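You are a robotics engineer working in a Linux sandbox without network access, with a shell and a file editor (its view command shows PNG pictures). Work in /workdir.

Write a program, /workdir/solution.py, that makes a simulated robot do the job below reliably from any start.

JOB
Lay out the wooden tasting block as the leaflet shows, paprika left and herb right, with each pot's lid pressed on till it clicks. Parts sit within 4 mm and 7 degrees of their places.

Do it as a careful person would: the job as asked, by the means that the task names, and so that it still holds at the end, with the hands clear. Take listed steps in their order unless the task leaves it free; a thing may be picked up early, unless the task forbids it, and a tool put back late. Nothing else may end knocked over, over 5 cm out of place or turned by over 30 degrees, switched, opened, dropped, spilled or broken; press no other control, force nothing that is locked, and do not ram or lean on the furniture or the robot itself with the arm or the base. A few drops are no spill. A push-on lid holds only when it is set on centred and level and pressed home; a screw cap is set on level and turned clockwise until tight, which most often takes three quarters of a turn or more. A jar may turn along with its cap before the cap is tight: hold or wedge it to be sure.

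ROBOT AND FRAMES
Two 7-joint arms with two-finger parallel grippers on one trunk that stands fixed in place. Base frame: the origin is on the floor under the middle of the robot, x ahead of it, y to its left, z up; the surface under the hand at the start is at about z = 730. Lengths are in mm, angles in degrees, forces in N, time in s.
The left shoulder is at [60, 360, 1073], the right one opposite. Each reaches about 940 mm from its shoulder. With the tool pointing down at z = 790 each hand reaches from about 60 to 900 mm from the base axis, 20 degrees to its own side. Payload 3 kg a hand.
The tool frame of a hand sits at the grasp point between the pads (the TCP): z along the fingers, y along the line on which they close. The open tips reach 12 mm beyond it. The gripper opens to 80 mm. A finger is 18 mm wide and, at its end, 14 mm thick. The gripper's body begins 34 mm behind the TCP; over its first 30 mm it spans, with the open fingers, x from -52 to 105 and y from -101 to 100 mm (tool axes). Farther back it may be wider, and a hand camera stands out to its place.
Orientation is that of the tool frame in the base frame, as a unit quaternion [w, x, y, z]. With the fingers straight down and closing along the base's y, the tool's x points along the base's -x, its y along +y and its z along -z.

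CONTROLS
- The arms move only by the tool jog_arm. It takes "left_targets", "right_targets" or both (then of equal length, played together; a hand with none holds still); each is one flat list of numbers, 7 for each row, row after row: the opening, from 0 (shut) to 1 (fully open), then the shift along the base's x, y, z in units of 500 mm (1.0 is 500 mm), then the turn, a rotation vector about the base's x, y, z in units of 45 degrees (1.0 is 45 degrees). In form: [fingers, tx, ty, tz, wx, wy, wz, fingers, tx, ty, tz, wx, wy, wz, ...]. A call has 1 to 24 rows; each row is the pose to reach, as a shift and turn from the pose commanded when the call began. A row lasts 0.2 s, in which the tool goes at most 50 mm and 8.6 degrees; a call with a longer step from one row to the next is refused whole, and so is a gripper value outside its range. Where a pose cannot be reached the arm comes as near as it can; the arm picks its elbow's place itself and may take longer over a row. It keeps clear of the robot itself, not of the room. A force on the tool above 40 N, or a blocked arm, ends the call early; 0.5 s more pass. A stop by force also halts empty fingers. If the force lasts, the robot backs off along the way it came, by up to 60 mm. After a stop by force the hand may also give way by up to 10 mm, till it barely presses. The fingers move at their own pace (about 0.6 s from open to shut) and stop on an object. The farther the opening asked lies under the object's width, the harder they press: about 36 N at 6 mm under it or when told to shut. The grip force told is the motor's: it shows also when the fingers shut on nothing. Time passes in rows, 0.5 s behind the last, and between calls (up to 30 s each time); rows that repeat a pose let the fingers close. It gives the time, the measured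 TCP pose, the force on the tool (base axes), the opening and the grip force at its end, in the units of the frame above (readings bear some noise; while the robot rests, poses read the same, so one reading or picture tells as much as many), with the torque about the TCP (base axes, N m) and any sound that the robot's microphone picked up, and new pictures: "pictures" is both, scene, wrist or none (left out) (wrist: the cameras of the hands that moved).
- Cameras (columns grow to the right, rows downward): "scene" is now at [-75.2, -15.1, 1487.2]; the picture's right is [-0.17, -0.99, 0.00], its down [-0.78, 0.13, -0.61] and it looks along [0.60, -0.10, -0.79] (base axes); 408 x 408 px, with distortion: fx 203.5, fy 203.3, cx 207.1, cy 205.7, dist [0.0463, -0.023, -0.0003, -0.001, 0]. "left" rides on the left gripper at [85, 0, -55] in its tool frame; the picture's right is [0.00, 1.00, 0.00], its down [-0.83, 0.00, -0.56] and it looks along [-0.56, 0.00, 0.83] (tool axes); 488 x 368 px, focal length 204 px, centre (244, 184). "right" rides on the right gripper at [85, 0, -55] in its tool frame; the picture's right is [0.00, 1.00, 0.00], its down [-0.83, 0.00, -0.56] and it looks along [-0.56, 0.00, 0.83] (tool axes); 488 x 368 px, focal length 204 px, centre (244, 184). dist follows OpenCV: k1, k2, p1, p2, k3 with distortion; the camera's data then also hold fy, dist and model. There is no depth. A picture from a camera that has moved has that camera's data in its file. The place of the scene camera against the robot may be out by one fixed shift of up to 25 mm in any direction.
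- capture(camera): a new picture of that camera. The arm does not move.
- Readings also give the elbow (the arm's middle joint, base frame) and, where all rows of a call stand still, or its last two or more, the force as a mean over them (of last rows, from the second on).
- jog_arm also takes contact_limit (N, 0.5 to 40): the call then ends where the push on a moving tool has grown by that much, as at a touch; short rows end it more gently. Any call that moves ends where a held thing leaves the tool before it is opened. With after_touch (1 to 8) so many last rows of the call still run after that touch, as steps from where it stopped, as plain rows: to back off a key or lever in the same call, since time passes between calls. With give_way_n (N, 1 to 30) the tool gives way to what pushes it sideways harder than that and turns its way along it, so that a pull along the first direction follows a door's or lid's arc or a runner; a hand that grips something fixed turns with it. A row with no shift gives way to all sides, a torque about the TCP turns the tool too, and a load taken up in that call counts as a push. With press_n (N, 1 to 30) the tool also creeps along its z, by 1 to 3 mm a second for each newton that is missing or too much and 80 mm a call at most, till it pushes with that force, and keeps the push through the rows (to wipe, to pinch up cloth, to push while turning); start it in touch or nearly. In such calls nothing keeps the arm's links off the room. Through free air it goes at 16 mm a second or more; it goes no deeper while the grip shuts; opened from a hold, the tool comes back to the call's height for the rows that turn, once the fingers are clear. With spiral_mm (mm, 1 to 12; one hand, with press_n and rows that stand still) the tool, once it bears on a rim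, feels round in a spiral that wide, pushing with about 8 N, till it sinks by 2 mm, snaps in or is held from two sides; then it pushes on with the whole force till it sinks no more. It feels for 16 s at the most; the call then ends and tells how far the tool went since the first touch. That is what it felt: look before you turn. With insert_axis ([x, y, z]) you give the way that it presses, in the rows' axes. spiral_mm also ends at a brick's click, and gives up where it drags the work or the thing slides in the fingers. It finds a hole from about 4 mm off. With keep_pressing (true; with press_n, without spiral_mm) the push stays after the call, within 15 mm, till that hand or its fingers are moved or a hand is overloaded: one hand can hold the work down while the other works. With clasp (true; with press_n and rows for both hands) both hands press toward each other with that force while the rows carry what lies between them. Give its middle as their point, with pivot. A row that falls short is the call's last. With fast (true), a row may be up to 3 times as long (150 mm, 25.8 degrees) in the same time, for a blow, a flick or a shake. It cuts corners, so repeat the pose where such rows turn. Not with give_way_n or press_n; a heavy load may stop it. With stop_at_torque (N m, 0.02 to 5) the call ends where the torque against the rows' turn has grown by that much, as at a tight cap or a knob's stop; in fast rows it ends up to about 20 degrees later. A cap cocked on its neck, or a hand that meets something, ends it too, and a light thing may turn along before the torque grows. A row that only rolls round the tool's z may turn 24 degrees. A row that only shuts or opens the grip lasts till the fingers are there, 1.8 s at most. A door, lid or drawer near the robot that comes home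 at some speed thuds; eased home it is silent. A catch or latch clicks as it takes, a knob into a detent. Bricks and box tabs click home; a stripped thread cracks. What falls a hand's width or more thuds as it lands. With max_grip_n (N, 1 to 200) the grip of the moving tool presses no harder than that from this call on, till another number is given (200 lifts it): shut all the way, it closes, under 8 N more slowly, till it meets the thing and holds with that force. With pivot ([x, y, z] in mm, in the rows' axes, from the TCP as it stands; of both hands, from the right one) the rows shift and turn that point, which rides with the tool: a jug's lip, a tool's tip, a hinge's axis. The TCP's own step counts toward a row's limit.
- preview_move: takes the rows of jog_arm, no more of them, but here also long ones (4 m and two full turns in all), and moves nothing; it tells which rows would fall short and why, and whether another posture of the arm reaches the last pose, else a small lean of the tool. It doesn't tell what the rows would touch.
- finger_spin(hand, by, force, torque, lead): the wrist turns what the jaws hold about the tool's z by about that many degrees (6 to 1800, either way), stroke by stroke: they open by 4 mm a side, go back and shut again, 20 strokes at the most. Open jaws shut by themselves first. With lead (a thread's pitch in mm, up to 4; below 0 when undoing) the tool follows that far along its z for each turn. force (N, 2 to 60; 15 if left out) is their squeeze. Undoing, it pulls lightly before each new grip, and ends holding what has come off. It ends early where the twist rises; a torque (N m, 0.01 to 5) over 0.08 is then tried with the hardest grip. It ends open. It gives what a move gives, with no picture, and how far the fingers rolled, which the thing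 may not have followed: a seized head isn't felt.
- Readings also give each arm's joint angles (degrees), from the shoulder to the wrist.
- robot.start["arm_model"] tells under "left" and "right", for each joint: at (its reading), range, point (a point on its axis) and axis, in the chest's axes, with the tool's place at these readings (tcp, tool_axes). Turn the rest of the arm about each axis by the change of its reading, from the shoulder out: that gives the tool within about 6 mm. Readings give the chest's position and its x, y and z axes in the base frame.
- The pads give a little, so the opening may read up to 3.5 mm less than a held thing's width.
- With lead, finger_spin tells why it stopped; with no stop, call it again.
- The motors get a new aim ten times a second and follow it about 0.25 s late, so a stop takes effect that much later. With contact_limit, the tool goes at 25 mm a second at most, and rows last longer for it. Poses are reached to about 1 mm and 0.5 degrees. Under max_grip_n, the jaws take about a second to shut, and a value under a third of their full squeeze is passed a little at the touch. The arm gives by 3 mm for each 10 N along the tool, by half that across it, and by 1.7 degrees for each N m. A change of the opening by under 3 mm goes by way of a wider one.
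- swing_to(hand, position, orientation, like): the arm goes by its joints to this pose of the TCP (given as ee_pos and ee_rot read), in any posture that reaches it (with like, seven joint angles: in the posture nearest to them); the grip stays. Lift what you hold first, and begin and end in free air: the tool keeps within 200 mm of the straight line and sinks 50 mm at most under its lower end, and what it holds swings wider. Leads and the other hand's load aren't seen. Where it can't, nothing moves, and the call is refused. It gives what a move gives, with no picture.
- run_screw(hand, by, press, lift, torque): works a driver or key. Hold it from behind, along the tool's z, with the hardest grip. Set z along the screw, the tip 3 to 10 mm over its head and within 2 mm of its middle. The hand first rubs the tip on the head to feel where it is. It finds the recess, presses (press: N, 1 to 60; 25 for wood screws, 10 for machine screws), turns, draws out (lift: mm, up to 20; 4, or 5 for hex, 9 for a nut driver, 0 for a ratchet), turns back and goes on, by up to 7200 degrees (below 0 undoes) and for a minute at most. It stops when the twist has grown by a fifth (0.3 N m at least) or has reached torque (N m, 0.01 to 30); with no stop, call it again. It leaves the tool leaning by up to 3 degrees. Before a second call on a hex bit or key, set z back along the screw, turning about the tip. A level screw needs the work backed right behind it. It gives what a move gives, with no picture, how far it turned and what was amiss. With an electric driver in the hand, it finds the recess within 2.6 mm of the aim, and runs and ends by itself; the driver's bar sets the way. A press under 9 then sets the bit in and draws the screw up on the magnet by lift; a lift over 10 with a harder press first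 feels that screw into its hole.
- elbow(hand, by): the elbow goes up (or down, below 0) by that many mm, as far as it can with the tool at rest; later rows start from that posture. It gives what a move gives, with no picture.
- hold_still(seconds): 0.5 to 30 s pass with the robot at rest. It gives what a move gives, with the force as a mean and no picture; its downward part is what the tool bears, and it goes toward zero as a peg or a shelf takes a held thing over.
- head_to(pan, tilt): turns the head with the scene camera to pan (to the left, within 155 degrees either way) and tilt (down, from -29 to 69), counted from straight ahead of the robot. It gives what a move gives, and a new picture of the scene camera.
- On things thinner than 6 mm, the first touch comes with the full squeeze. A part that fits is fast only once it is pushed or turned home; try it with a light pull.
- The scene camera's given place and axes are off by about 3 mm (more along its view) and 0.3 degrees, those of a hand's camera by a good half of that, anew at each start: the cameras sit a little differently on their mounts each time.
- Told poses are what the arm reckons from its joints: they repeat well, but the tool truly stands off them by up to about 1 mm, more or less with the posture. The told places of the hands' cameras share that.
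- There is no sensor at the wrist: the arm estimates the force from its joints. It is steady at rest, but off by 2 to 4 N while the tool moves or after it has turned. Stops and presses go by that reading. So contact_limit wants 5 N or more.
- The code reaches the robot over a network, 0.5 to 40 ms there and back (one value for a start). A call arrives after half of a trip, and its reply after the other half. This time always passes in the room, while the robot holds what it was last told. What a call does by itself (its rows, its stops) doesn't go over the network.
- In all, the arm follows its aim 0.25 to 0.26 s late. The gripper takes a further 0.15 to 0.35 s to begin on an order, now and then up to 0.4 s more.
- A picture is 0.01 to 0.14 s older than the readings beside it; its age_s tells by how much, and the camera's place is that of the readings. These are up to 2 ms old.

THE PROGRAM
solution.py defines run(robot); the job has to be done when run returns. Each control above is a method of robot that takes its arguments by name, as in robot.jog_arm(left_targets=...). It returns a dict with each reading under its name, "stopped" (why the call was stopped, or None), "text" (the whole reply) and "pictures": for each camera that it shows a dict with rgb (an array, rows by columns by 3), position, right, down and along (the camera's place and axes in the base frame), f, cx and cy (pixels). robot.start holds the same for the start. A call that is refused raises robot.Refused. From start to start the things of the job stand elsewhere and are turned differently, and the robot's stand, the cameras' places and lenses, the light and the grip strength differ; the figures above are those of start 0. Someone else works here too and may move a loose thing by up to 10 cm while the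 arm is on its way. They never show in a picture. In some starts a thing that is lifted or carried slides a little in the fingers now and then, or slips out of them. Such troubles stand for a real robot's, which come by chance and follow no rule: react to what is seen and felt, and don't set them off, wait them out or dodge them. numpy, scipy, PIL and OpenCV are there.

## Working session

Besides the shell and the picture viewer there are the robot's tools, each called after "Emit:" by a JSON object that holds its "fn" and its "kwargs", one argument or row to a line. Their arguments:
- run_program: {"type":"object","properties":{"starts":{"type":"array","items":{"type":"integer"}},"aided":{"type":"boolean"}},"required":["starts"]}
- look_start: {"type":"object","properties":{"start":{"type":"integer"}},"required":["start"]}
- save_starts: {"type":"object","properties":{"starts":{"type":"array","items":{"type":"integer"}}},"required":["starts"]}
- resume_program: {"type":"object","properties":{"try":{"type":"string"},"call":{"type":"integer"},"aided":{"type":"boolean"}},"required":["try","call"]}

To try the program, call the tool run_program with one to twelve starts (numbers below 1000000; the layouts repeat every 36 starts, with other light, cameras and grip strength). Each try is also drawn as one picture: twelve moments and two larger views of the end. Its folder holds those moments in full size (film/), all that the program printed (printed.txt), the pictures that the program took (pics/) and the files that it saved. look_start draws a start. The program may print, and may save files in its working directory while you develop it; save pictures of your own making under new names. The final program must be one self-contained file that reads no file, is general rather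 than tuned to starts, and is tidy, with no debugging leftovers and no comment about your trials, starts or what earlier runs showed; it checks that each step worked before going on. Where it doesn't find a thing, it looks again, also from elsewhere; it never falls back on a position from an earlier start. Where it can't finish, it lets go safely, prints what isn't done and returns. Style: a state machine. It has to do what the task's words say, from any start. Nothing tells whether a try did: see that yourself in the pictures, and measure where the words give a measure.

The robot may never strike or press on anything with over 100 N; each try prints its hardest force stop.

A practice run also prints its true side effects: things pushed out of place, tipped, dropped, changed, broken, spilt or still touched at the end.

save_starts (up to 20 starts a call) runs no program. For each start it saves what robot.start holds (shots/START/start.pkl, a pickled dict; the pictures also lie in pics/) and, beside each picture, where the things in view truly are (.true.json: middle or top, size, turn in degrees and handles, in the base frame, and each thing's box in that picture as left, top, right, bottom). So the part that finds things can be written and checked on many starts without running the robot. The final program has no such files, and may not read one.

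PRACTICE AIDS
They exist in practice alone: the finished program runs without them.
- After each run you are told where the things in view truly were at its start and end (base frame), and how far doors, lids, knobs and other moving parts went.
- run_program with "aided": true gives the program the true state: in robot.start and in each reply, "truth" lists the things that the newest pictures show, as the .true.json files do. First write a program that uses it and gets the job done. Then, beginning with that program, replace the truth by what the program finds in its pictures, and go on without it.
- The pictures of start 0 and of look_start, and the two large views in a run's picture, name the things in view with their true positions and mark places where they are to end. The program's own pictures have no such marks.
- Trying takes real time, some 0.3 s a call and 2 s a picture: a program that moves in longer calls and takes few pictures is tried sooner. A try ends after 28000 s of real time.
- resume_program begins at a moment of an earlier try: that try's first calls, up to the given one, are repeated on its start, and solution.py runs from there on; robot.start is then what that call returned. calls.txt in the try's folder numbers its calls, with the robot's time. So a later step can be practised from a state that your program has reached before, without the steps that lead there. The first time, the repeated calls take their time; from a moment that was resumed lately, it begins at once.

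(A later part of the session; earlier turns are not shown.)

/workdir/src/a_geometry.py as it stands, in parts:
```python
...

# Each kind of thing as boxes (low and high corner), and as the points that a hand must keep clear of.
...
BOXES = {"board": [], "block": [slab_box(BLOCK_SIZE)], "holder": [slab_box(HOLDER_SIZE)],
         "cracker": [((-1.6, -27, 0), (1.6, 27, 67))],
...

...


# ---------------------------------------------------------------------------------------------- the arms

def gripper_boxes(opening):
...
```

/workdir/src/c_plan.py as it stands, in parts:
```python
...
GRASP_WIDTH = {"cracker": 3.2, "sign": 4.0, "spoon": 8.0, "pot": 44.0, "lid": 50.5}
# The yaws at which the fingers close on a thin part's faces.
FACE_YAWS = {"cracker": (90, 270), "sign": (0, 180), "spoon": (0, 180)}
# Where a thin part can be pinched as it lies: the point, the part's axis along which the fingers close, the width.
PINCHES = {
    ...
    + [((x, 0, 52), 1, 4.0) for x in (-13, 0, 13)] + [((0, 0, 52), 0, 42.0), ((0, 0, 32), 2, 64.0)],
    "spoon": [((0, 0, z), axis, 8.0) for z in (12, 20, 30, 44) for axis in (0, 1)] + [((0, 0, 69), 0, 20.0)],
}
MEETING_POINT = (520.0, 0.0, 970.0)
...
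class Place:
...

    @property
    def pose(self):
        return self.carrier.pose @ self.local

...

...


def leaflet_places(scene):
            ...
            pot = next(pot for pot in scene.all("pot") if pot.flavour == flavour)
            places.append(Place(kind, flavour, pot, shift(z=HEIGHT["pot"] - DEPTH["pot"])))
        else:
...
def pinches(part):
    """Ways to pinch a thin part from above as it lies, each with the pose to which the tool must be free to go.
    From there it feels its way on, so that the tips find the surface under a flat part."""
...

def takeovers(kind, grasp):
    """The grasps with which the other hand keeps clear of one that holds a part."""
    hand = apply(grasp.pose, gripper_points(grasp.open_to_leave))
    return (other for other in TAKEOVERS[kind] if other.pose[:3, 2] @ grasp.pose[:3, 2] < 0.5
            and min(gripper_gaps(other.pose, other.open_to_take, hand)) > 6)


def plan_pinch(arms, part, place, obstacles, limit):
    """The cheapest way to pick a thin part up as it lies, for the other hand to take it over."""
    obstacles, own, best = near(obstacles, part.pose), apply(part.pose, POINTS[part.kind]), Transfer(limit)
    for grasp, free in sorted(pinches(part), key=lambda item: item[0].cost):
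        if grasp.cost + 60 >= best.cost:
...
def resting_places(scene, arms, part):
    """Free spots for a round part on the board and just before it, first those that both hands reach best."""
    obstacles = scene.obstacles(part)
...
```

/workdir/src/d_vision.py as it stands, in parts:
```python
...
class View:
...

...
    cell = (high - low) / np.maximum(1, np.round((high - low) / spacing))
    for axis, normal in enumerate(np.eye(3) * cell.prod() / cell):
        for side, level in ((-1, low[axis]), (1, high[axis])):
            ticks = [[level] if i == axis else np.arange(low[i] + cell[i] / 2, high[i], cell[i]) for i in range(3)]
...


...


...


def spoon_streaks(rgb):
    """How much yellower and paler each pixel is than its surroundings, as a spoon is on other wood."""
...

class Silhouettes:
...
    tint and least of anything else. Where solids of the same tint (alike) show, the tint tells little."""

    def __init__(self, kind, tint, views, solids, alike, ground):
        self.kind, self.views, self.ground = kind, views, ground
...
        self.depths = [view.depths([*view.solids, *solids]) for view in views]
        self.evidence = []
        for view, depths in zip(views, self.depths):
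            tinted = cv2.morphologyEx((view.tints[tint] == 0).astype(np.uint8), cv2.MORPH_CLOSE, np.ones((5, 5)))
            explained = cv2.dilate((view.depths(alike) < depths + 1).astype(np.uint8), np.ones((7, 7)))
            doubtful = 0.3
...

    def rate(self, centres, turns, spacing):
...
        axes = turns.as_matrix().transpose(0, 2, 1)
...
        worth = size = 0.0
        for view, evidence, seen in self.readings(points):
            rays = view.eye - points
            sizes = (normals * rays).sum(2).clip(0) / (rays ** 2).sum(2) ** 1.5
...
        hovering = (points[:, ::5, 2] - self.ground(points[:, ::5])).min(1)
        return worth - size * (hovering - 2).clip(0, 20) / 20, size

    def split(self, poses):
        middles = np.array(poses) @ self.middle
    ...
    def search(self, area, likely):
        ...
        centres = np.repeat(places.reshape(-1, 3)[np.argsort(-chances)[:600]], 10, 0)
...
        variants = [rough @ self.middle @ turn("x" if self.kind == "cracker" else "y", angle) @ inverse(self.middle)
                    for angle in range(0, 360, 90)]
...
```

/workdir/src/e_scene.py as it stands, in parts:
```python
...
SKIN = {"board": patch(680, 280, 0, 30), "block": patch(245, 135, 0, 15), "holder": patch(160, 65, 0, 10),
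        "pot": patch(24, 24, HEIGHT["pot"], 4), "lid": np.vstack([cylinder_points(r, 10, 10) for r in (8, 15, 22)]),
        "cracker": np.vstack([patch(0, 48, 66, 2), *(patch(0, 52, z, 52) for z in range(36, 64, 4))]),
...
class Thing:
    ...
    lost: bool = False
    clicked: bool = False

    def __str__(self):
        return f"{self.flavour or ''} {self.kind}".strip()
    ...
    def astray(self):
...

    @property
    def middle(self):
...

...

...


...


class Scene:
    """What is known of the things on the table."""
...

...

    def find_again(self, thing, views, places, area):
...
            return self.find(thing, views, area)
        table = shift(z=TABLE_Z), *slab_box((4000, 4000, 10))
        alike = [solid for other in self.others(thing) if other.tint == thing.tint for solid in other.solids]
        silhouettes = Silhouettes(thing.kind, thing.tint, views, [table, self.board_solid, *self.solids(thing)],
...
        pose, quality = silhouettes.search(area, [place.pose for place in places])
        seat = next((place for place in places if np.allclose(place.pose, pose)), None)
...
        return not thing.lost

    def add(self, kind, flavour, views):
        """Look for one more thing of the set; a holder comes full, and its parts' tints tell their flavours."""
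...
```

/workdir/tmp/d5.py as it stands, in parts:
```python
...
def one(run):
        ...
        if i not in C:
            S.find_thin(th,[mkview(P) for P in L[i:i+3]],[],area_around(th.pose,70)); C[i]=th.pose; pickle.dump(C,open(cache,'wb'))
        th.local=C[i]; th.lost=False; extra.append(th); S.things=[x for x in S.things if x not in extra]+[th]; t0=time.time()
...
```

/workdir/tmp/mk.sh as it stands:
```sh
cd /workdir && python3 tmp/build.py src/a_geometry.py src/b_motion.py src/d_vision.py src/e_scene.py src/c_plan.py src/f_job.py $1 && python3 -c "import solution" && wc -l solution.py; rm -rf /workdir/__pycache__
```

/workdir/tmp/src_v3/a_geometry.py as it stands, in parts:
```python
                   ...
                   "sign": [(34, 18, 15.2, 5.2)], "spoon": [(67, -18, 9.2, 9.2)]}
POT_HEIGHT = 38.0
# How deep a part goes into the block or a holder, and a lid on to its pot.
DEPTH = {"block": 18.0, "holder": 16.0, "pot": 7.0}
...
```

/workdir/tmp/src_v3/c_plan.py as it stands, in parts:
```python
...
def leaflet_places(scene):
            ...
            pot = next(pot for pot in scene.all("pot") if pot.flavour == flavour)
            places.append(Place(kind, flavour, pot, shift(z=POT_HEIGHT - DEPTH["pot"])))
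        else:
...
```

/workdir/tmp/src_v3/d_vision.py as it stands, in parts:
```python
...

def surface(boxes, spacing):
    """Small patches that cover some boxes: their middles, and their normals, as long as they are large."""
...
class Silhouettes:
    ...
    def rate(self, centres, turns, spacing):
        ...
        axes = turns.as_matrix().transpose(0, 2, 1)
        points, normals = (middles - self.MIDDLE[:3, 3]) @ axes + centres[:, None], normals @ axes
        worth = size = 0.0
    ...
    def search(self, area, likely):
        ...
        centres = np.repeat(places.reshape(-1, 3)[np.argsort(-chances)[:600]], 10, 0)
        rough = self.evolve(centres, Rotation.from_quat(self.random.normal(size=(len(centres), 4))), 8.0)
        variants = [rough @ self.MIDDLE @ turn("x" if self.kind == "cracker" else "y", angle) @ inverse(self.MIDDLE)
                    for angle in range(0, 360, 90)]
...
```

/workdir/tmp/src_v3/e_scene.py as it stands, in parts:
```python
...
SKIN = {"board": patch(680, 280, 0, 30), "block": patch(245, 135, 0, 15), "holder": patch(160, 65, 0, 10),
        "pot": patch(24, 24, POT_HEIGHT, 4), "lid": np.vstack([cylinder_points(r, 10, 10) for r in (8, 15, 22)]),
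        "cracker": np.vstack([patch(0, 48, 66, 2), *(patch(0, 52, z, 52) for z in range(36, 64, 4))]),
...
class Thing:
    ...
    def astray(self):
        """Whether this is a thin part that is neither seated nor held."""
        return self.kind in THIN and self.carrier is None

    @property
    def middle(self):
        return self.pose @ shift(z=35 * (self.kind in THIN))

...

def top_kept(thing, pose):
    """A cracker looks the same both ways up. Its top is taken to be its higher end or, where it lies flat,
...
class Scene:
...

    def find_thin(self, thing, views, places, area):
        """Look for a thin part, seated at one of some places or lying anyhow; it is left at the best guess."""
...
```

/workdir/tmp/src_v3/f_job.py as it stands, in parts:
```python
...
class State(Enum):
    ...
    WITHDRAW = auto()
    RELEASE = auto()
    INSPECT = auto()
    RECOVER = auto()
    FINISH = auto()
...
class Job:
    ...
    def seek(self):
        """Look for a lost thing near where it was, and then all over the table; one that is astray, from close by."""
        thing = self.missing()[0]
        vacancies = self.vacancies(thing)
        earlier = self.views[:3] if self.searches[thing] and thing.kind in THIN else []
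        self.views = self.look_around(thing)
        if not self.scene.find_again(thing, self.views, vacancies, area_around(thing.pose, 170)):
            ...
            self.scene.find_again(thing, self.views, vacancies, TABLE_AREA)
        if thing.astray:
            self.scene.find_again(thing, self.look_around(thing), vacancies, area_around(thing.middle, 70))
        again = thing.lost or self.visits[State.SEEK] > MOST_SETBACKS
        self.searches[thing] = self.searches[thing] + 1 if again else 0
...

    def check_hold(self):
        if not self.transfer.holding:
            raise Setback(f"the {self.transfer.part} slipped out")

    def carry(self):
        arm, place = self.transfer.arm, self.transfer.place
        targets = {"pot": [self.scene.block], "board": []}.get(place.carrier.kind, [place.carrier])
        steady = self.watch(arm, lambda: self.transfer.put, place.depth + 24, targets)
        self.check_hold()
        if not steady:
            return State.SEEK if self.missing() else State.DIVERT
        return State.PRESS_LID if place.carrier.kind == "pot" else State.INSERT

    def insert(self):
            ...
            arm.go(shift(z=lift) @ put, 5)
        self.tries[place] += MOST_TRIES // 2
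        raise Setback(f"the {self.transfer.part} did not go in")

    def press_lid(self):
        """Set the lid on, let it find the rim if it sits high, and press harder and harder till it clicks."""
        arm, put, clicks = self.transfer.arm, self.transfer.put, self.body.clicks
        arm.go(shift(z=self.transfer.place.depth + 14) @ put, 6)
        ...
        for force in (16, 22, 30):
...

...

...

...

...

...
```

View /workdir/tmp/v.png

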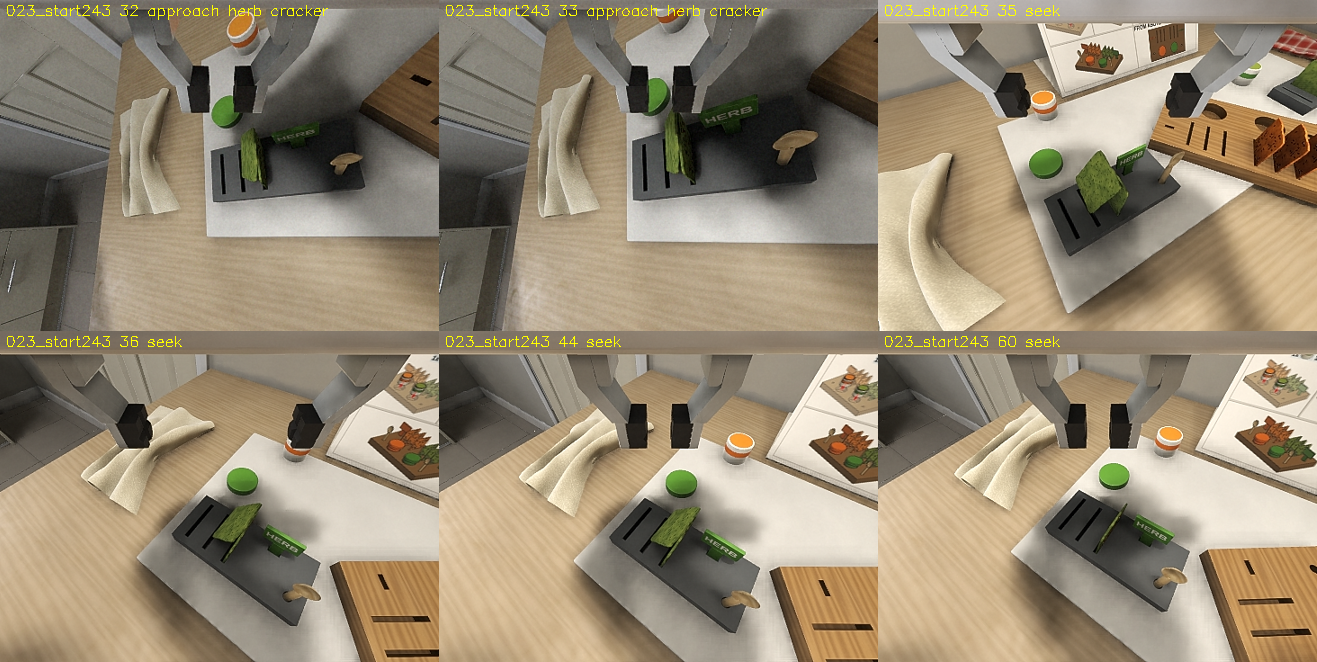

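```bash
cd /workdir; cp -r src tmp/src_v3; cd tmp; python3 - <<'E'
from ed import *
# ---- geometry
sub('a_geometry.py','''# Each kind of thing as boxes (low and high corner), and as the points that a hand must keep clear of.
BOXES =''','''# Each kind of thing as boxes (low and high corner), and as the points that a hand must keep clear of.
HEIGHT = {"cracker": 67.0, "sign": 64.0, "spoon": 82.0, "pot": 38.0, "lid": 11.5}
BOXES =''')
sub('a_geometry.py','POT_HEIGHT = 38.0\n','')
sub('e_scene.py','patch(24, 24, POT_HEIGHT, 4)','patch(24, 24, HEIGHT["pot"], 4)')
sub('c_plan.py','shift(z=POT_HEIGHT - DEPTH["pot"])','shift(z=HEIGHT["pot"] - DEPTH["pot"])')
sub('a_geometry.py','''# ---------------------------------------------------------------------------------------------- the arms
''','''def overturned(kind):
    """A part's pose when it is turned end for end, in the frame that it had before."""
    return shift(z=HEIGHT[kind]) @ turn("x" if kind == "cracker" else "y", 180)


# ---------------------------------------------------------------------------------------------- the arms
''')
# ---- vision
between('d_vision.py','def surface(boxes, spacing):','def spoon_streaks','''def box_patches(low, high, spacing):
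    """Small patches that cover a box, face by face: their middles, and their normals, as long as they are large."""
    cell = (high - low) / np.maximum(1, np.round((high - low) / spacing))
    for axis, normal in enumerate(np.eye(3) * cell.prod() / cell):
        for side, level in ((-1, low[axis]), (1, high[axis])):
            ticks = [[level] if i == axis else np.arange(low[i] + cell[i] / 2, high[i], cell[i]) for i in range(3)]
            yield np.stack(np.meshgrid(*ticks), -1).reshape(-1, 3), side * normal


def drum_patches(radius, height, spacing):
    """The same for an upright cylinder."""
    outward, levels = circle(0, 0, 0, 2 * radius).across, round(height / spacing)
    for level in (np.arange(levels) + 0.5) * height / levels:
        yield outward * radius + level * UP, outward * 2 * np.pi * radius / len(outward) * height / levels
    for middles, normal in box_patches(np.array([-radius, -radius, 0]), np.array([radius, radius, height]), spacing):
        if normal[2]:
            yield middles[np.linalg.norm(middles[:, :2], axis=1) < radius], normal


def surface(kind, spacing):
    """A part's patches, and which of them have its tint: of a pot, only the dip and the band."""
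    faces = drum_patches(RADIUS[kind], HEIGHT[kind], spacing) if kind in ROUND else (
        face for box in np.array(SHAPES[kind], float) for face in box_patches(*box, spacing))
    middles, normals = map(np.vstack, zip(*(np.broadcast_arrays(*face) for face in faces)))
    dip = (normals[:, 2] > 0) & (np.linalg.norm(middles[:, :2], axis=1) < 19.75)
    return middles - UP * HEIGHT[kind] / 2, normals, dip | (np.abs(middles[:, 2] - 23) < 5) | (kind != "pot")


''')
sub('a_geometry.py','BOXES = {"board"','RADIUS = {"pot": 21.8, "lid": 25.3}\nBOXES = {"board"')
between('d_vision.py','class Silhouettes:','    def __init__(self, kind, tint, views','''class Silhouettes:
    """Finds a part that lies any way up, as the pose in which it rests on the ground and covers most of its
    tint and least of anything else. Where solids of the same tint (alike) show, the tint tells little."""

''')
sub('d_vision.py','''        self.kind, self.views, self.ground = kind, views, ground
''','''        self.kind, self.views, self.ground = kind, views, ground
        self.middle = shift(z=HEIGHT[kind] / 2)
''')
between('d_vision.py','    def rate(self','    def split(self','''    def rate(self, centres, turns, spacing):
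        """For each pose, the evidence that the part would cover, and the size of all that it would tint."""
        middles, normals, tinted = surface(self.kind, spacing)
        axes = turns.as_matrix().transpose(0, 2, 1)
        points, normals = middles @ axes + centres[:, None], normals @ axes
        worth = size = 0.0
        for view, evidence, seen in self.readings(points):
            rays = view.eye - points
            sizes = (normals * rays).sum(2).clip(0) / (rays ** 2).sum(2) ** 1.5
            worth = worth + (sizes * np.where(tinted, evidence, -evidence.clip(0))).sum(1)
            size = size + (sizes * seen) @ tinted
        hovering = (points[:, ::5, 2] - self.ground(points[:, ::5])).min(1)
        return worth - size * (hovering - 2).clip(0, 20) / 20, size

''')
s=open('/workdir/src/d_vision.py').read().replace('self.MIDDLE','self.middle'); open('/workdir/src/d_vision.py','w').write(s)
sub('d_vision.py','''        rough = self.evolve(centres, Rotation.from_quat(self.random.normal(size=(len(centres), 4))), 8.0)
''','''        turns = Rotation.from_quat(self.random.normal(size=(len(centres), 4)))
        middles, _, tinted = surface(self.kind, 4.0)
        rough = self.evolve(centres - turns.apply(self.random.choice(middles[tinted], len(centres))), turns, 8.0)
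''')
# ---- scene
sub('e_scene.py','''        """Whether this is a thin part that is neither seated nor held."""
        return self.kind in THIN and self.carrier is None
''','''        """Whether this is a thin part that is neither seated nor held, or a round one that has toppled."""
        return self.carrier is None and (self.kind in THIN or lean_of(self.pose) > 30)
''')
sub('e_scene.py','return self.pose @ shift(z=35 * (self.kind in THIN))','return self.pose @ shift(z=HEIGHT.get(self.kind, 0.0) / 2)')
between('e_scene.py','def top_kept(','class Scene:','''def spun_level(pose):
    """A pose, spun about its z axis by the least that makes its x axis level."""
    return pose @ turn("z", wrap(2 * np.degrees(np.arctan2(-pose[2, 0], pose[2, 1]))) / 2)


def likeliest(thing, pose):
    """Of the poses in which a part looks the same, the likeliest one. The top of a cracker or lid is its higher
    end or, where it lies flat, the end that is farther from where its foot was. A spoon lies on its bowl's flat."""
    if thing.kind in ("cracker", "lid"):
        ends = pose, pose @ overturned(thing.kind)
        pose = min(ends, key=lean_of if abs(pose[2, 2]) > 0.45 else lambda end: np.linalg.norm((end - thing.pose)[:2, 3]))
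    if thing.kind in ROUND or thing.kind == "spoon" and lean_of(pose) > 50:
        return spun_level(pose)
    return min(pose, pose @ turn("z", 180), key=lambda front: np.linalg.norm(rotation_between(thing.pose, front)))


''')
between('e_scene.py','    def find_thin(','    def add(self','''    def stood(self, thing, pose):
        """A round part's pose, set level on the ground where it nearly is so."""
        x, y, z = (pose @ shift(z=HEIGHT[thing.kind]))[:3, 3] - UP * HEIGHT[thing.kind]
        foot = self.ground(cylinder_points(15, 0, 0) + [x, y, 0], thing).max()
        return shift(x, y, foot) if lean_of(pose) < 12 and abs(z - foot) < 4.5 else pose

    def find_again(self, thing, views, places, area):
        """Look for a lost thing in an area; a part may be seated at one of some places, or lie anyhow.
        It is left at the best guess."""
        if thing.kind not in THIN + ROUND:
            return self.find(thing, views, area)
        table = shift(z=TABLE_Z), *slab_box((4000, 4000, 10))
        alike = [solid for other in self.others(thing) if other.tint == thing.tint for solid in other.solids]
        silhouettes = Silhouettes(thing.kind, thing.tint, views, [table, self.board_solid, *self.solids(thing)],
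                                  alike + [table] * (thing.tint == "wood"), lambda points: self.ground(points, thing))
        pose, quality = silhouettes.search(area, [place.pose for place in places])
        seat = next((place for place in places if np.allclose(place.pose, pose)), None)
        pose = likeliest(thing, pose)
        pose = self.stood(thing, pose) if thing.kind in ROUND else pose
        thing.put_on(*((seat.carrier, seat.local) if seat else (None, pose)))
        thing.lost = not (quality > 0.35 if thing.astray else quality > 0 and self.confirm(thing, views))
        return not thing.lost

''')
E
cat > /workdir/tmp/g1.py <<'E'
# offline: every SEEK for a round part in some runs, against the truth
from rv import *
from multiprocessing import Pool
import re
NAME={('pot','paprika'):'paprika dip pot',('pot','herb'):'herb dip pot',('lid','paprika'):'orange pot lid',('lid','herb'):'green pot lid'}
def cases(pat):
    out=[]
    for d in sorted(glob.glob('/workdir/runs/'+pat)):
        run=d.split('/')[-1]; L=load(run); seen=set()
        for i,P in enumerate(L[:-2]):
            if P['tag']=='seek' and L[i-1]['tag']!='seek':
                lost=[j for j,t in enumerate(P['things']) if t[3]]
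                if lost and P['things'][lost[0]][0] in ROUND: out.append((run,i,lost[0]))
    return out
q={}
_s=Silhouettes.search
def ss(self,a,l): r=_s(self,a,l); q['q']=r[1]; q['p']=r[0]; return r
Silhouettes.search=ss
def one(c):
    run,i,j=c; L=load(run); S=scene_at(L[i]); th=S.things[j]; t0=time.time()
    places=[p for p in leaflet_places(S) if p.takes(th)]; V=[mkview(P) for P in L[i:i+3]]; txt=''
    ok=S.find_again(th,V,places,area_around(th.pose,170)); n=3
    if not ok and L[i+5]['tag']=='seek':
        txt='(far, q%.2f)'%q['q']; V+=[mkview(P) for P in L[i+3:i+6]]; n=6; ok=S.find_again(th,V,places,TABLE_AREA)
    T=[t for P in L[i:i+n] for t in (P['truth'] or []) if t['name']==NAME[th.kind,th.flavour]]
    e=(np.round(th.middle[:3,3]-T[-1]['centre'],1),T[-1]['centre'],T[-1]['tilt']) if T else th.middle[:3,3].round(1)
    return f"{run}:{i} {th} ok={ok} {txt} q{q['q']:.2f} on {th.carrier} lean {lean_of(th.pose):.0f} (raw {lean_of(q['p']):.0f}) {e} {time.time()-t0:.0f}s"
if __name__=='__main__':
    C=sum((cases(p) for p in sys.argv[1:]),[])
    for r in Pool(2).imap(one,C): print(r,flush=True)
E
cd /workdir/tmp; OMP_NUM_THREADS=1 OPENBLAS_NUM_THREADS=1 python3 g1.py '022*' '023*' '020*'
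```

```text
022_start15:51 paprika pot ok=True  q0.55 on None lean 0 (raw 6) (array([ 1. , -1.7, -0. ]), [761.0, 91.0, 759.0], 0) 11s
022_start15:61 herb pot ok=True  q0.71 on None lean 0 (raw 3) (array([-0.2, -0.9, -0. ]), [822.0, -193.0, 759.0], 0) 11s
022_start15:71 paprika lid ok=True  q0.87 on None lean 0 (raw 172) (array([ 1.3, -2.2, -0.3]), [752.0, -374.0, 746.0], 0) 6s
022_start15:81 herb lid ok=True  q0.88 on None lean 0 (raw 176) (array([ 1.5, -1.3, -0.3]), [857.0, 164.0, 746.0], 0) 6s
022_start22:51 paprika pot ok=False (far, q0.18) q0.27 on None lean 94 (raw 94) (array([1.8, 0.5, 0.4]), [916.0, -72.0, 761.0], 90) 28s
022_start22:58 paprika pot ok=False (far, q0.22) q0.22 on None lean 16 (raw 16) (array([-105.6, -483.6,  -21.3]), [916.0, -72.0, 761.0], 90) 24s
022_start22:82 paprika pot ok=False  q0.15 on None lean 37 (raw 37) (array([-110.5, -478.7,  -16.7]), [916.0, -72.0, 761.0], 90) 10s
022_start22:92 herb lid ok=True  q0.90 on None lean 0 (raw 3) (array([ 0.9, -0.3, -0.3]), [765.0, 47.0, 746.0], 0) 7s
022_start4:51 paprika pot ok=True  q0.51 on None lean 0 (raw 10) (array([ 1.1, -0.3, -0. ]), [764.0, -50.0, 759.0], 0) 10s
022_start4:63 herb pot ok=True  q0.53 on None lean 0 (raw 3) (array([ 1.4, -1.9, -0. ]), [780.0, -310.0, 759.0], 0) 11s
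022_start4:75 paprika lid ok=True  q0.81 on None lean 4 (raw 175) (array([ 0.2, -1.6, -0.5]), [692.0, -305.0, 818.0], 4) 7s
022_start4:89 paprika lid ok=True  q0.83 on None lean 4 (raw 175) (array([ 0.2, -1.3, -0.3]), [692.0, -305.0, 818.0], 4) 7s
022_start4:103 paprika lid ok=True  q0.82 on None lean 4 (raw 177) (array([ 0.5, -1.1, -0.6]), [692.0, -305.0, 818.0], 4) 6s
022_start4:117 paprika lid ok=True  q0.83 on None lean 0 (raw 7) (array([-0.2, -0.4,  0.2]), [692.0, -305.0, 818.0], 4) 7s
022_start4:131 paprika lid ok=True  q0.83 on None lean 4 (raw 176) (array([-0.5, -1. ,  0.2]), [692.0, -305.0, 818.0], 4) 7s
022_start4:145 paprika lid ok=True  q0.81 on None lean 3 (raw 3) (array([ 0.8, -1.4, -1. ]), [692.0, -305.0, 818.0], 4) 7s
022_start4:162 herb lid ok=True  q0.63 on None lean 24 (raw 159) (array([ 1.3, -1.6, -0.1]), [616.0, -223.0, 781.0], 28) 7s
022_start4:169 herb lid ok=True  q0.61 on None lean 26 (raw 21) (array([ 2.3, -0.3,  0. ]), [616.0, -223.0, 781.0], 28) 6s
022_start4:190 herb lid ok=True  q0.62 on None lean 25 (raw 159) (array([ 2.4, -0.5, -0.6]), [616.0, -223.0, 781.0], 28) 5s
022_start4:197 herb lid ok=True  q0.62 on None lean 24 (raw 159) (array([ 2.6, -1.1, -0.4]), [616.0, -223.0, 781.0], 28) 5s
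022_start4:204 herb lid ok=True  q0.62 on None lean 25 (raw 23) (array([ 1.4, -1.3,  0.4]), [616.0, -223.0, 781.0], 28) 5s
022_start7:51 paprika pot ok=True  q0.58 on None lean 0 (raw 6) (array([ 0.7,  0.1, -0. ]), [741.0, 12.0, 759.0], 0) 8s
022_start7:63 herb pot ok=True  q0.62 on None lean 88 (raw 88) (array([ 3.1, -0.6,  0.4]), [636.0, -161.0, 762.0], 90) 8s
022_start7:85 paprika lid ok=True  q0.86 on None lean 0 (raw 8) (array([ 2. , -0.3, -0.3]), [688.0, -382.0, 746.0], 0) 5s
022_start7:89 paprika lid ok=True (far, q0.72) q0.78 on None lean 0 (raw 176) (array([ 1.8, -0.7, -0.3]), [688.0, -382.0, 746.0], 0) 14s
023_start247:71 paprika lid ok=True  q0.85 on None lean 9 (raw 14) [ 747.7 -367.7  748.5] 6s
023_start248:56 herb pot ok=True  q0.72 on None lean 0 (raw 1) [ 802.4 -443.5  759. ] 8s
023_start248:61 herb pot ok=True  q0.71 on None lean 0 (raw 2) [ 814.2 -389.1  759. ] 9s
023_start249:54 paprika pot ok=True  q0.60 on block lean 0 (raw 0) [ 729.8 -269.5  765. ] 8s
023_start249:59 herb pot ok=True  q0.75 on None lean 0 (raw 2) [ 779.9 -402.1  759. ] 8s
023_start250:56 paprika pot ok=True  q0.55 on None lean 0 (raw 3) [537.9 101.6 749. ] 8s
023_start250:64 herb pot ok=True  q0.74 on None lean 0 (raw 3) [ 858.8 -302.2  759. ] 9s
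023_start250:119 paprika pot ok=False (far, q0.11) q0.25 on None lean 61 (raw 61) [1030.1   11.   759.7] 23s
020_start237:56 herb pot ok=True  q0.72 on None lean 0 (raw 2) [ 778.9 -349.9  759. ] 10s
020_start237:66 paprika lid ok=True  q0.85 on None lean 0 (raw 7) [ 724.4 -525.2  745.7] 6s
020_start239:56 herb pot ok=True  q0.73 on None lean 0 (raw 1) [ 732.7 -278.6  759. ] 8s
```

```bash
cd /workdir/tmp; cat > g2.py <<'E'
from g1 import *
ims=[]
for run,i,n in (('022_start22',51,6),('022_start7',63,3),('023_start247',71,3),('022_start4',51,3)):
    L=load(run); S=scene_at(L[i]); th=next(t for t in S.things if t.lost); V=[mkview(P) for P in L[i:i+n]]
    S.find_again(th,V,[],TABLE_AREA if n==6 else area_around(th.pose,170)); c=th.middle[:3,3]
    V=sorted([v for v in V if v.sees(c[None])[0]],key=lambda v:np.linalg.norm(v.eye-c))[:3]
    for v in (V*3)[:3]:
        p=v.project(c); r=int(45*204/((c-v.eye)@v.pose[:3,2]))
        crop=lambda a: cv2.resize(cv2.getRectSubPix(a,(2*r,2*r),tuple(map(float,p))),(220,220),interpolation=cv2.INTER_CUBIC)
        a=crop(v.rgb.astype(np.uint8)); b=crop(np.repeat(((v.tints[th.tint]==0)*200).astype(np.uint8)[...,None],3,2))
        m,nn,t=surface(th.kind,2.5); P=apply(th.middle,m); f=((nn@th.pose[:3,:3].T)*(v.eye-P)).sum(1)>0
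        for u,tt in zip((v.project(P[f])-p)*110/r+109.5,t[f]): cv2.circle(b,tuple(int(x) for x in u),1,(255,0,0) if tt else (0,120,255),-1)
        ims+=[a[::-1,::-1],b[::-1,::-1]]
save(ims,6)
E
python3 g2.py
```

```text
(no output)
```

View /workdir/tmp/v.png

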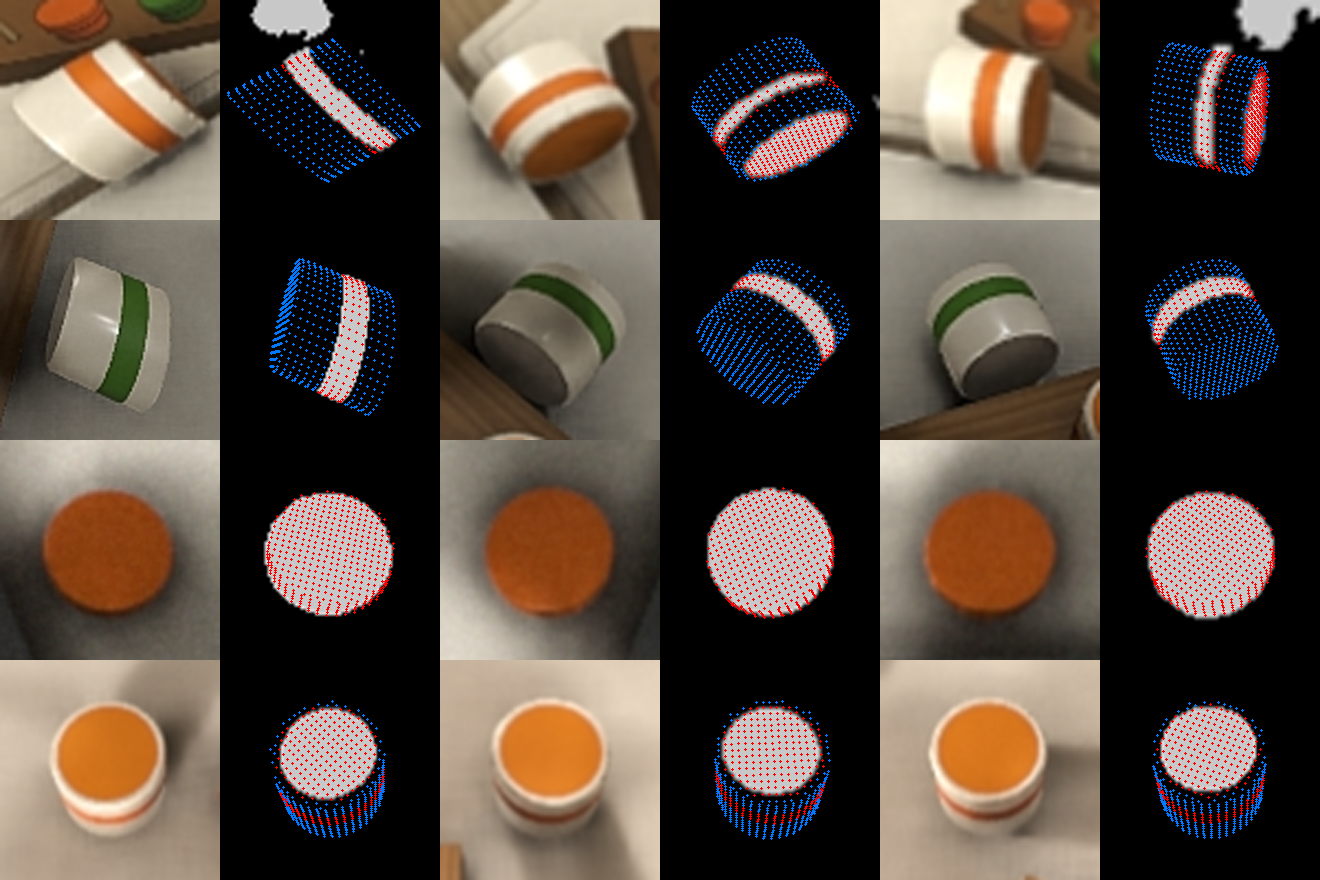

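```bash
cd /workdir/tmp; python3 - <<'E'
from ed import *
sub('d_vision.py','''            tinted = cv2.morphologyEx((view.tints[tint] == 0).astype(np.uint8), cv2.MORPH_CLOSE, np.ones((5, 5)))
''','''            tinted = (view.tints[tint] <= self.BLUR.get(kind, 0.0)).astype(np.uint8)
            tinted = cv2.morphologyEx(tinted, cv2.MORPH_CLOSE, np.ones((5, 5)))
''')
sub('d_vision.py','''the tint tells little."""

''','''the tint tells little."""

    # How many pixels of its tint a part loses to the white next to it.
    BLUR = {"pot": 1.0}

''')
sub('e_scene.py','lean_of(pose) < 12 and abs(z - foot) < 4.5','lean_of(pose) < 20 and abs(z - foot) < 6')
# ---- plan
sub('c_plan.py','''# The yaws at which the fingers close on a thin part's faces.
FACE_YAWS = {"cracker": (90, 270), "sign": (0, 180), "spoon": (0, 180)}
# Where a thin part can be pinched''','''# The yaws at which the fingers close on a part's faces; a round part has one on every side.
FACE_YAWS = {"cracker": (90, 270), "sign": (0, 180), "spoon": (0, 180), "pot": (90, 270), "lid": (90, 270)}
# Where a part can be pinched''')
sub('c_plan.py','''    "spoon": [((0, 0, z), axis, 8.0) for z in (12, 20, 30, 44) for axis in (0, 1)] + [((0, 0, 69), 0, 20.0)],
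''','''    "spoon": [((0, 0, z), 0, 8.0) for z in (12, 20, 30, 44)] + [((0, 0, 69), 0, 20.0)],
    "pot": [((0, 0, z), 0, 44.0) for z in (8, 19)],
    "lid": [((0, y, 6), 0, 50.5) for y in (0,)],
''')
E
grep -n "def takeover_grasps" -A12 ../src/c_plan.py
```

```text
122:def takeover_grasps(kind):
123-    """Ways to take a thin part from the other hand: by its top, or else by its side or foot, to pass it back."""
124-    side = 18 * (kind == "cracker")
125-    tops = [(abs(tilt) + 2 * up, (0, 0, GRASP_HEIGHT[kind] + up), tilt) for tilt in (0, 16, -16, 30, -30) for up in (0, 5)]
126-    others = [(90, (-side, 0, 13), 90), (100, (0, 0, 8), 180), (110, (-side, 0, 10), 125), (120, (side, 0, 10), -125),
127-              (130, (-side, 0, 33), 90), (160, (-side, 0, 56), 90), (170, (side, 0, 56), -90)]
128-    return [Grasp(turn("z", yaw) @ tool_pose(point, 0, tilt), GRASP_WIDTH[kind], cost, abs(tilt) < 90, room=16)
129-            for cost, point, tilt in tops + others for yaw in FACE_YAWS[kind]]
130-
131-
132-GRASPS = {kind: plain_grasps(kind) for kind in THIN + ROUND}
133-TAKEOVERS = {kind: takeover_grasps(kind) for kind in THIN}
134-
```

```bash
cd /workdir/tmp; python3 - <<'E'
from ed import *
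sub('c_plan.py','"spoon": (0, 180), "pot": (90, 270), "lid": (90, 270)}','"spoon": (0, 180), **dict.fromkeys(ROUND, range(0, 360, 15))}')
sub('c_plan.py','''    "pot": [((0, 0, z), 0, 44.0) for z in (8, 19)],
    "lid": [((0, y, 6), 0, 50.5) for y in (0,)],
''','''    "pot": [((0, 0, 8), 0, 44.0)],
    "lid": [],
''')
sub('c_plan.py','"""Ways to take a thin part from the other hand: by its top, or else by its side or foot, to pass it back."""','"""Ways to take a part from the other hand: by its top, or a thin one by its side or foot, to pass it back."""')
sub('c_plan.py','for cost, point, tilt in tops + others for yaw','for cost, point, tilt in tops + others * (kind in THIN) for yaw')
sub('c_plan.py','takeover_grasps(kind) for kind in THIN}','takeover_grasps(kind) for kind in THIN + ROUND}')
sub('c_plan.py','"""Ways to pinch a thin part from above','"""Ways to pinch a part from above')
sub('c_plan.py','"""The cheapest way to pick a thin part up','"""The cheapest way to pick a part up')
between('c_plan.py','def takeovers(','def plan_pinch','''def takeovers(kind, grasp):
    """The grasps with which the other hand keeps clear of one that holds a part; on a round one they cross."""
    hand = apply(grasp.pose, gripper_points(grasp.open_to_leave))
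    for other in TAKEOVERS[kind]:
        _, parallel, alongside = (other.pose[:3, :3] * grasp.pose[:3, :3]).sum(0)
        if alongside < 0.5 and (kind in THIN or abs(parallel) < 0.14):
            if min(gripper_gaps(other.pose, other.open_to_take, hand)) > 6:
                yield other


''')
sub('c_plan.py','"""Free spots for a round part on the board','"""Free spots for a part on the board')
# ---- job
sub('f_job.py','    RELEASE = auto()\n','    RELEASE = auto()\n    SET_DOWN = auto()\n')
sub('f_job.py','''        earlier = self.views[:3] if self.searches[thing] and thing.kind in THIN else []
''','''        earlier = self.views[:3] if self.searches[thing] and thing.kind in THIN + ROUND else []
''')
sub('f_job.py','''        if thing.astray:
            self.scene.find_again(thing, self.look_around(thing), vacancies, area_around(thing.middle, 70))
''','''        if thing.astray or thing.lost:
            self.scene.find_again(thing, self.look_around(thing), vacancies, area_around(thing.middle, 70))
''')
sub('f_job.py','"""Look for a lost thing near where it was, and then all over the table; one that is astray, from close by."""','"""Look for a lost thing near where it was, then all over the table, then from close by where it seems to be."""')
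between('f_job.py','    def check_hold(self):','    def carry(self):','''    def check_hold(self):
        if not self.transfer.holding:
            raise Setback(f"the {self.transfer.part} slipped out")

    def rethink(self, change):
        """A part that has tumbled may lie in the hand turned otherwise than it seemed: take it to be so."""
        part, grasp = self.transfer.part, self.transfer.grasp
        if part.tumbled:
            self.transfer.grasp = replace(grasp, pose=change @ grasp.pose, plain=False)
            part.put_on(self.transfer.arm, inverse(self.transfer.grasp.pose))

''')
sub('e_scene.py','    clicked: bool = False\n','    clicked: bool = False\n    tumbled: bool = False\n')
sub('f_job.py','''        self.tries[place] += MOST_TRIES // 2
        raise''','''        self.tries[place] += 4
        if place.kind == "spoon":
            self.rethink(overturned("spoon"))
        raise''')
between('f_job.py','    def press_lid(self):','    def divert(self):','''    def press_lid(self):
        """Set the lid on, let it find the rim if it sits high, and press harder and harder till it clicks."""
        arm, put, place, clicks = self.transfer.arm, self.transfer.put, self.transfer.place, self.body.clicks
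        arm.go(shift(z=place.depth + 14) @ put, 6)
        left = arm.touch(put, 8)
        if left < -4.5 and self.body.clicks == clicks:
            place.carrier.lost = True
            raise Setback(f"the {place.carrier} is not there")
        if left > 3 and self.body.clicks == clicks:
            arm.jog([arm.aim] * 2, press_n=18, spiral_mm=4, insert_axis=[0, 0, -1])
        for force in (16, 22, 30):
            if self.body.clicks == clicks:
                arm.touch(arm.pose, force, step=1.0)
        if self.body.clicks == clicks:
            self.tries[place] += 2
            self.rethink(overturned("lid"))
            raise Setback(f"the {self.transfer.part} did not click")
        self.transfer.part.clicked = True
        return State.RELEASE

    def destinations(self):
        """Where the part in hand may go: to its place, else to a holder's seat."""
        places = [self.transfer.place] + [seat for seat in self.vacancies(self.held) if seat in self.seats]
        return [place for place in places if self.tries[place] < MOST_TRIES and not place.carrier.lost]

''')
sub('f_job.py','''        if transfer is None:
            return State.FINISH
''','''        if transfer is None:
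            return State.SET_DOWN
''')
sub('f_job.py','''        seats = [place for place in self.destinations() if place.depth]
        taking = plan_takeover(self.transfer, other, seats, self.scene.obstacles())
        if taking is None or self.tries[self.transfer.place] >= MOST_TRIES:
            return State.FINISH
''','''        taking = plan_takeover(self.transfer, other, self.destinations(), self.scene.obstacles())
        if taking is None or self.tries[self.transfer.place] >= MOST_TRIES:
            return State.SET_DOWN
''')
sub('f_job.py','''        self.partner.arm.go(self.partner.take @ shift(z=-35), 10)
        self.close_on(self.partner)
''','''        self.partner.arm.go(self.partner.take @ shift(z=-35), 10)
        try:
            self.close_on(self.partner)
        except Setback:
            if self.partner.part.kind == "spoon":
                self.rethink(turn("z", 90))
            raise
''')
sub('f_job.py','''    # ------------------------------------------------------------------------------------------ ending
''','''    def set_down(self):
        """Lay a part that cannot be put in on a free spot, to be found there and picked up anew."""
        arm, part, grasp = self.transfer.arm, self.transfer.part, self.transfer.grasp
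        hanging = replace(self.transfer, grasp=grasp if grasp.plain else replace(grasp, pose=tool_pose((0, 0, 13))))
        rest = plan_onward([hanging], resting_places(self.scene, [arm], part), self.scene.obstacles())
        if rest is None:
            return State.FINISH
        arm.travel(arm.above(rest.put))
        arm.go(shift(z=75) @ rest.put, 10)
        arm.touch(rest.put, 8, step=4)
        arm.set_opening(grasp.open_to_take, max_grip_n=200)
        part.let_go()
        arm.go(shift(z=45) @ arm.aim, 10)
        return State.CHOOSE

    # ------------------------------------------------------------------------------------------ ending
''')
sub('e_scene.py','''    @property
    def held(self):''','''    def let_go(self):
        self.put_on(None, self.pose)
        self.lost = self.tumbled = True

    @property
    def held(self):''')
sub('f_job.py','''        part = self.held
        if part and not self.transfer.holding:
            part.put_on(None, part.pose)
            part.lost = True
''','''        if self.held and not self.transfer.holding:
            self.held.let_go()
''')
sub('f_job.py','''            arm.set_opening(self.transfer.grasp.open_to_leave)
            part.put_on(None, part.pose)
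''','''            arm.set_opening(self.transfer.grasp.open_to_leave)
            part.let_go()
''')
E
OMP_NUM_THREADS=1 OPENBLAS_NUM_THREADS=1 python3 g1.py '022_start22' '022_start7' '023*' | cut -c1-170; sed -i 's/S.find_thin(/S.find_again(/' d5.py; cat d2.py | head -30
```

```text
022_start22:51 paprika pot ok=False (far, q0.14) q0.30 on None lean 48 (raw 48) (array([ 78.9, -12.7,  -0.3]), [916.0, -72.0, 761.0], 90) 28s
022_start22:58 paprika pot ok=False (far, q0.22) q0.22 on None lean 94 (raw 94) (array([-0.3,  0.3,  2. ]), [916.0, -72.0, 761.0], 90) 26s
022_start22:82 paprika pot ok=False  q0.17 on None lean 55 (raw 55) (array([-112.2, -476.4,   -8.4]), [916.0, -72.0, 761.0], 90) 9s
022_start22:92 herb lid ok=True  q0.90 on None lean 0 (raw 3) (array([ 0.9, -0.3, -0.3]), [765.0, 47.0, 746.0], 0) 6s
022_start7:51 paprika pot ok=True  q0.71 on None lean 0 (raw 6) (array([ 0.7,  0.1, -0. ]), [741.0, 12.0, 759.0], 0) 9s
022_start7:63 herb pot ok=True  q0.74 on None lean 84 (raw 84) (array([ 4. , -0.9,  1. ]), [636.0, -161.0, 762.0], 90) 9s
022_start7:85 paprika lid ok=True  q0.86 on None lean 0 (raw 8) (array([ 2. , -0.3, -0.3]), [688.0, -382.0, 746.0], 0) 6s
022_start7:89 paprika lid ok=True (far, q0.72) q0.78 on None lean 0 (raw 176) (array([ 1.8, -0.7, -0.3]), [688.0, -382.0, 746.0], 0) 16s
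023_start247:71 paprika lid ok=True  q0.85 on None lean 0 (raw 14) [ 748.5 -368.2  745.7] 7s
023_start248:56 herb pot ok=True  q0.76 on None lean 0 (raw 7) [ 802.4 -443.5  759. ] 9s
023_start248:61 herb pot ok=True  q0.77 on None lean 0 (raw 9) [ 814.2 -389.1  759. ] 9s
023_start249:54 paprika pot ok=True  q0.63 on block lean 0 (raw 0) [ 729.8 -269.5  765. ] 9s
023_start249:59 herb pot ok=True  q0.75 on None lean 0 (raw 17) [ 779.9 -402.1  759. ] 8s
023_start250:56 paprika pot ok=True  q0.71 on None lean 0 (raw 0) [537.9 101.6 749. ] 9s
023_start250:64 herb pot ok=True  q0.78 on None lean 15 (raw 21) [ 862.  -306.4  755.2] 9s
023_start250:119 paprika pot ok=False (far, q0.00) q0.32 on None lean 61 (raw 61) [1031.1   10.8  759.6] 23s
from d1 import *
from multiprocessing import Pool
def boxdraw(im,v,kind,pose,off,sc):
    for lo,hi in SHAPES[kind]:
        c=np.array([[x,y,z] for x in (lo[0],hi[0]) for y in (lo[1],hi[1]) for z in (lo[2],hi[2])],float); p=(v.project(apply(pose,c))-off+0.5)*sc-0.5
        for a in range(8):
            for b in (1,2,4):
                if not a&b: cv2.line(im,tuple((p[a]*8).astype(int).tolist()),tuple((p[a|b]*8).astype(int).tolist()),(0,255,255),1,cv2.LINE_AA,3)
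def one(run):
    out=[]; extra=[]
    for _,i,name,t in drops(run):
        L=load(run); V=[mkview(P) for P in L[i:i+3]]; S=scene_at(L[i]); S.things+=extra
        kind=name.split()[-1]; th=Thing(kind,name.split()[0] if kind!='spoon' else None,np.eye(4)); t0=time.time()
        sil=S.silhouettes(th,V); c=np.array(t['centre'])
        pose,q=sil.search((c[:2]-150,c[:2]+150)); th.local=pose; extra.append(th)
        cen=apply(pose,[0,0,{'cracker':33.5,'sign':32,'spoon':41}[kind]]); lean=lean_of(pose)
        if kind=='cracker' and abs(180-lean-t['tilt'])<abs(lean-t['tilt']): lean=180-lean
        v=min(V,key=lambda v:np.linalg.norm(v.project(c)-[244,130])); p=v.project(c)
        im=cv2.resize(cv2.getRectSubPix(v.rgb.astype(np.uint8),(140,140),tuple(map(float,p))),(210,210),interpolation=cv2.INTER_CUBIC)
        boxdraw(im,v,kind,pose,p-69.5,1.5); im=im[::-1,::-1].copy(); cv2.putText(im,f"{run[9:]}:{i} q{q:.2f}",(3,13),0,0.45,(255,255,0),1)
        out.append((f"{run[9:]}:{i} {name} q{q:.2f} err {(cen-c).round(1)} tilt {t['tilt']} {lean:.0f} {time.time()-t0:.1f}s",im))
    return out
if __name__=='__main__':
    R=sum(Pool(2).map(one,[d.split('/')[-1] for d in sorted(glob.glob('/workdir/runs/019*'))]),[])
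    print('\n'.join(r[0] for r in R)); save([r[1] for r in R],8)
```

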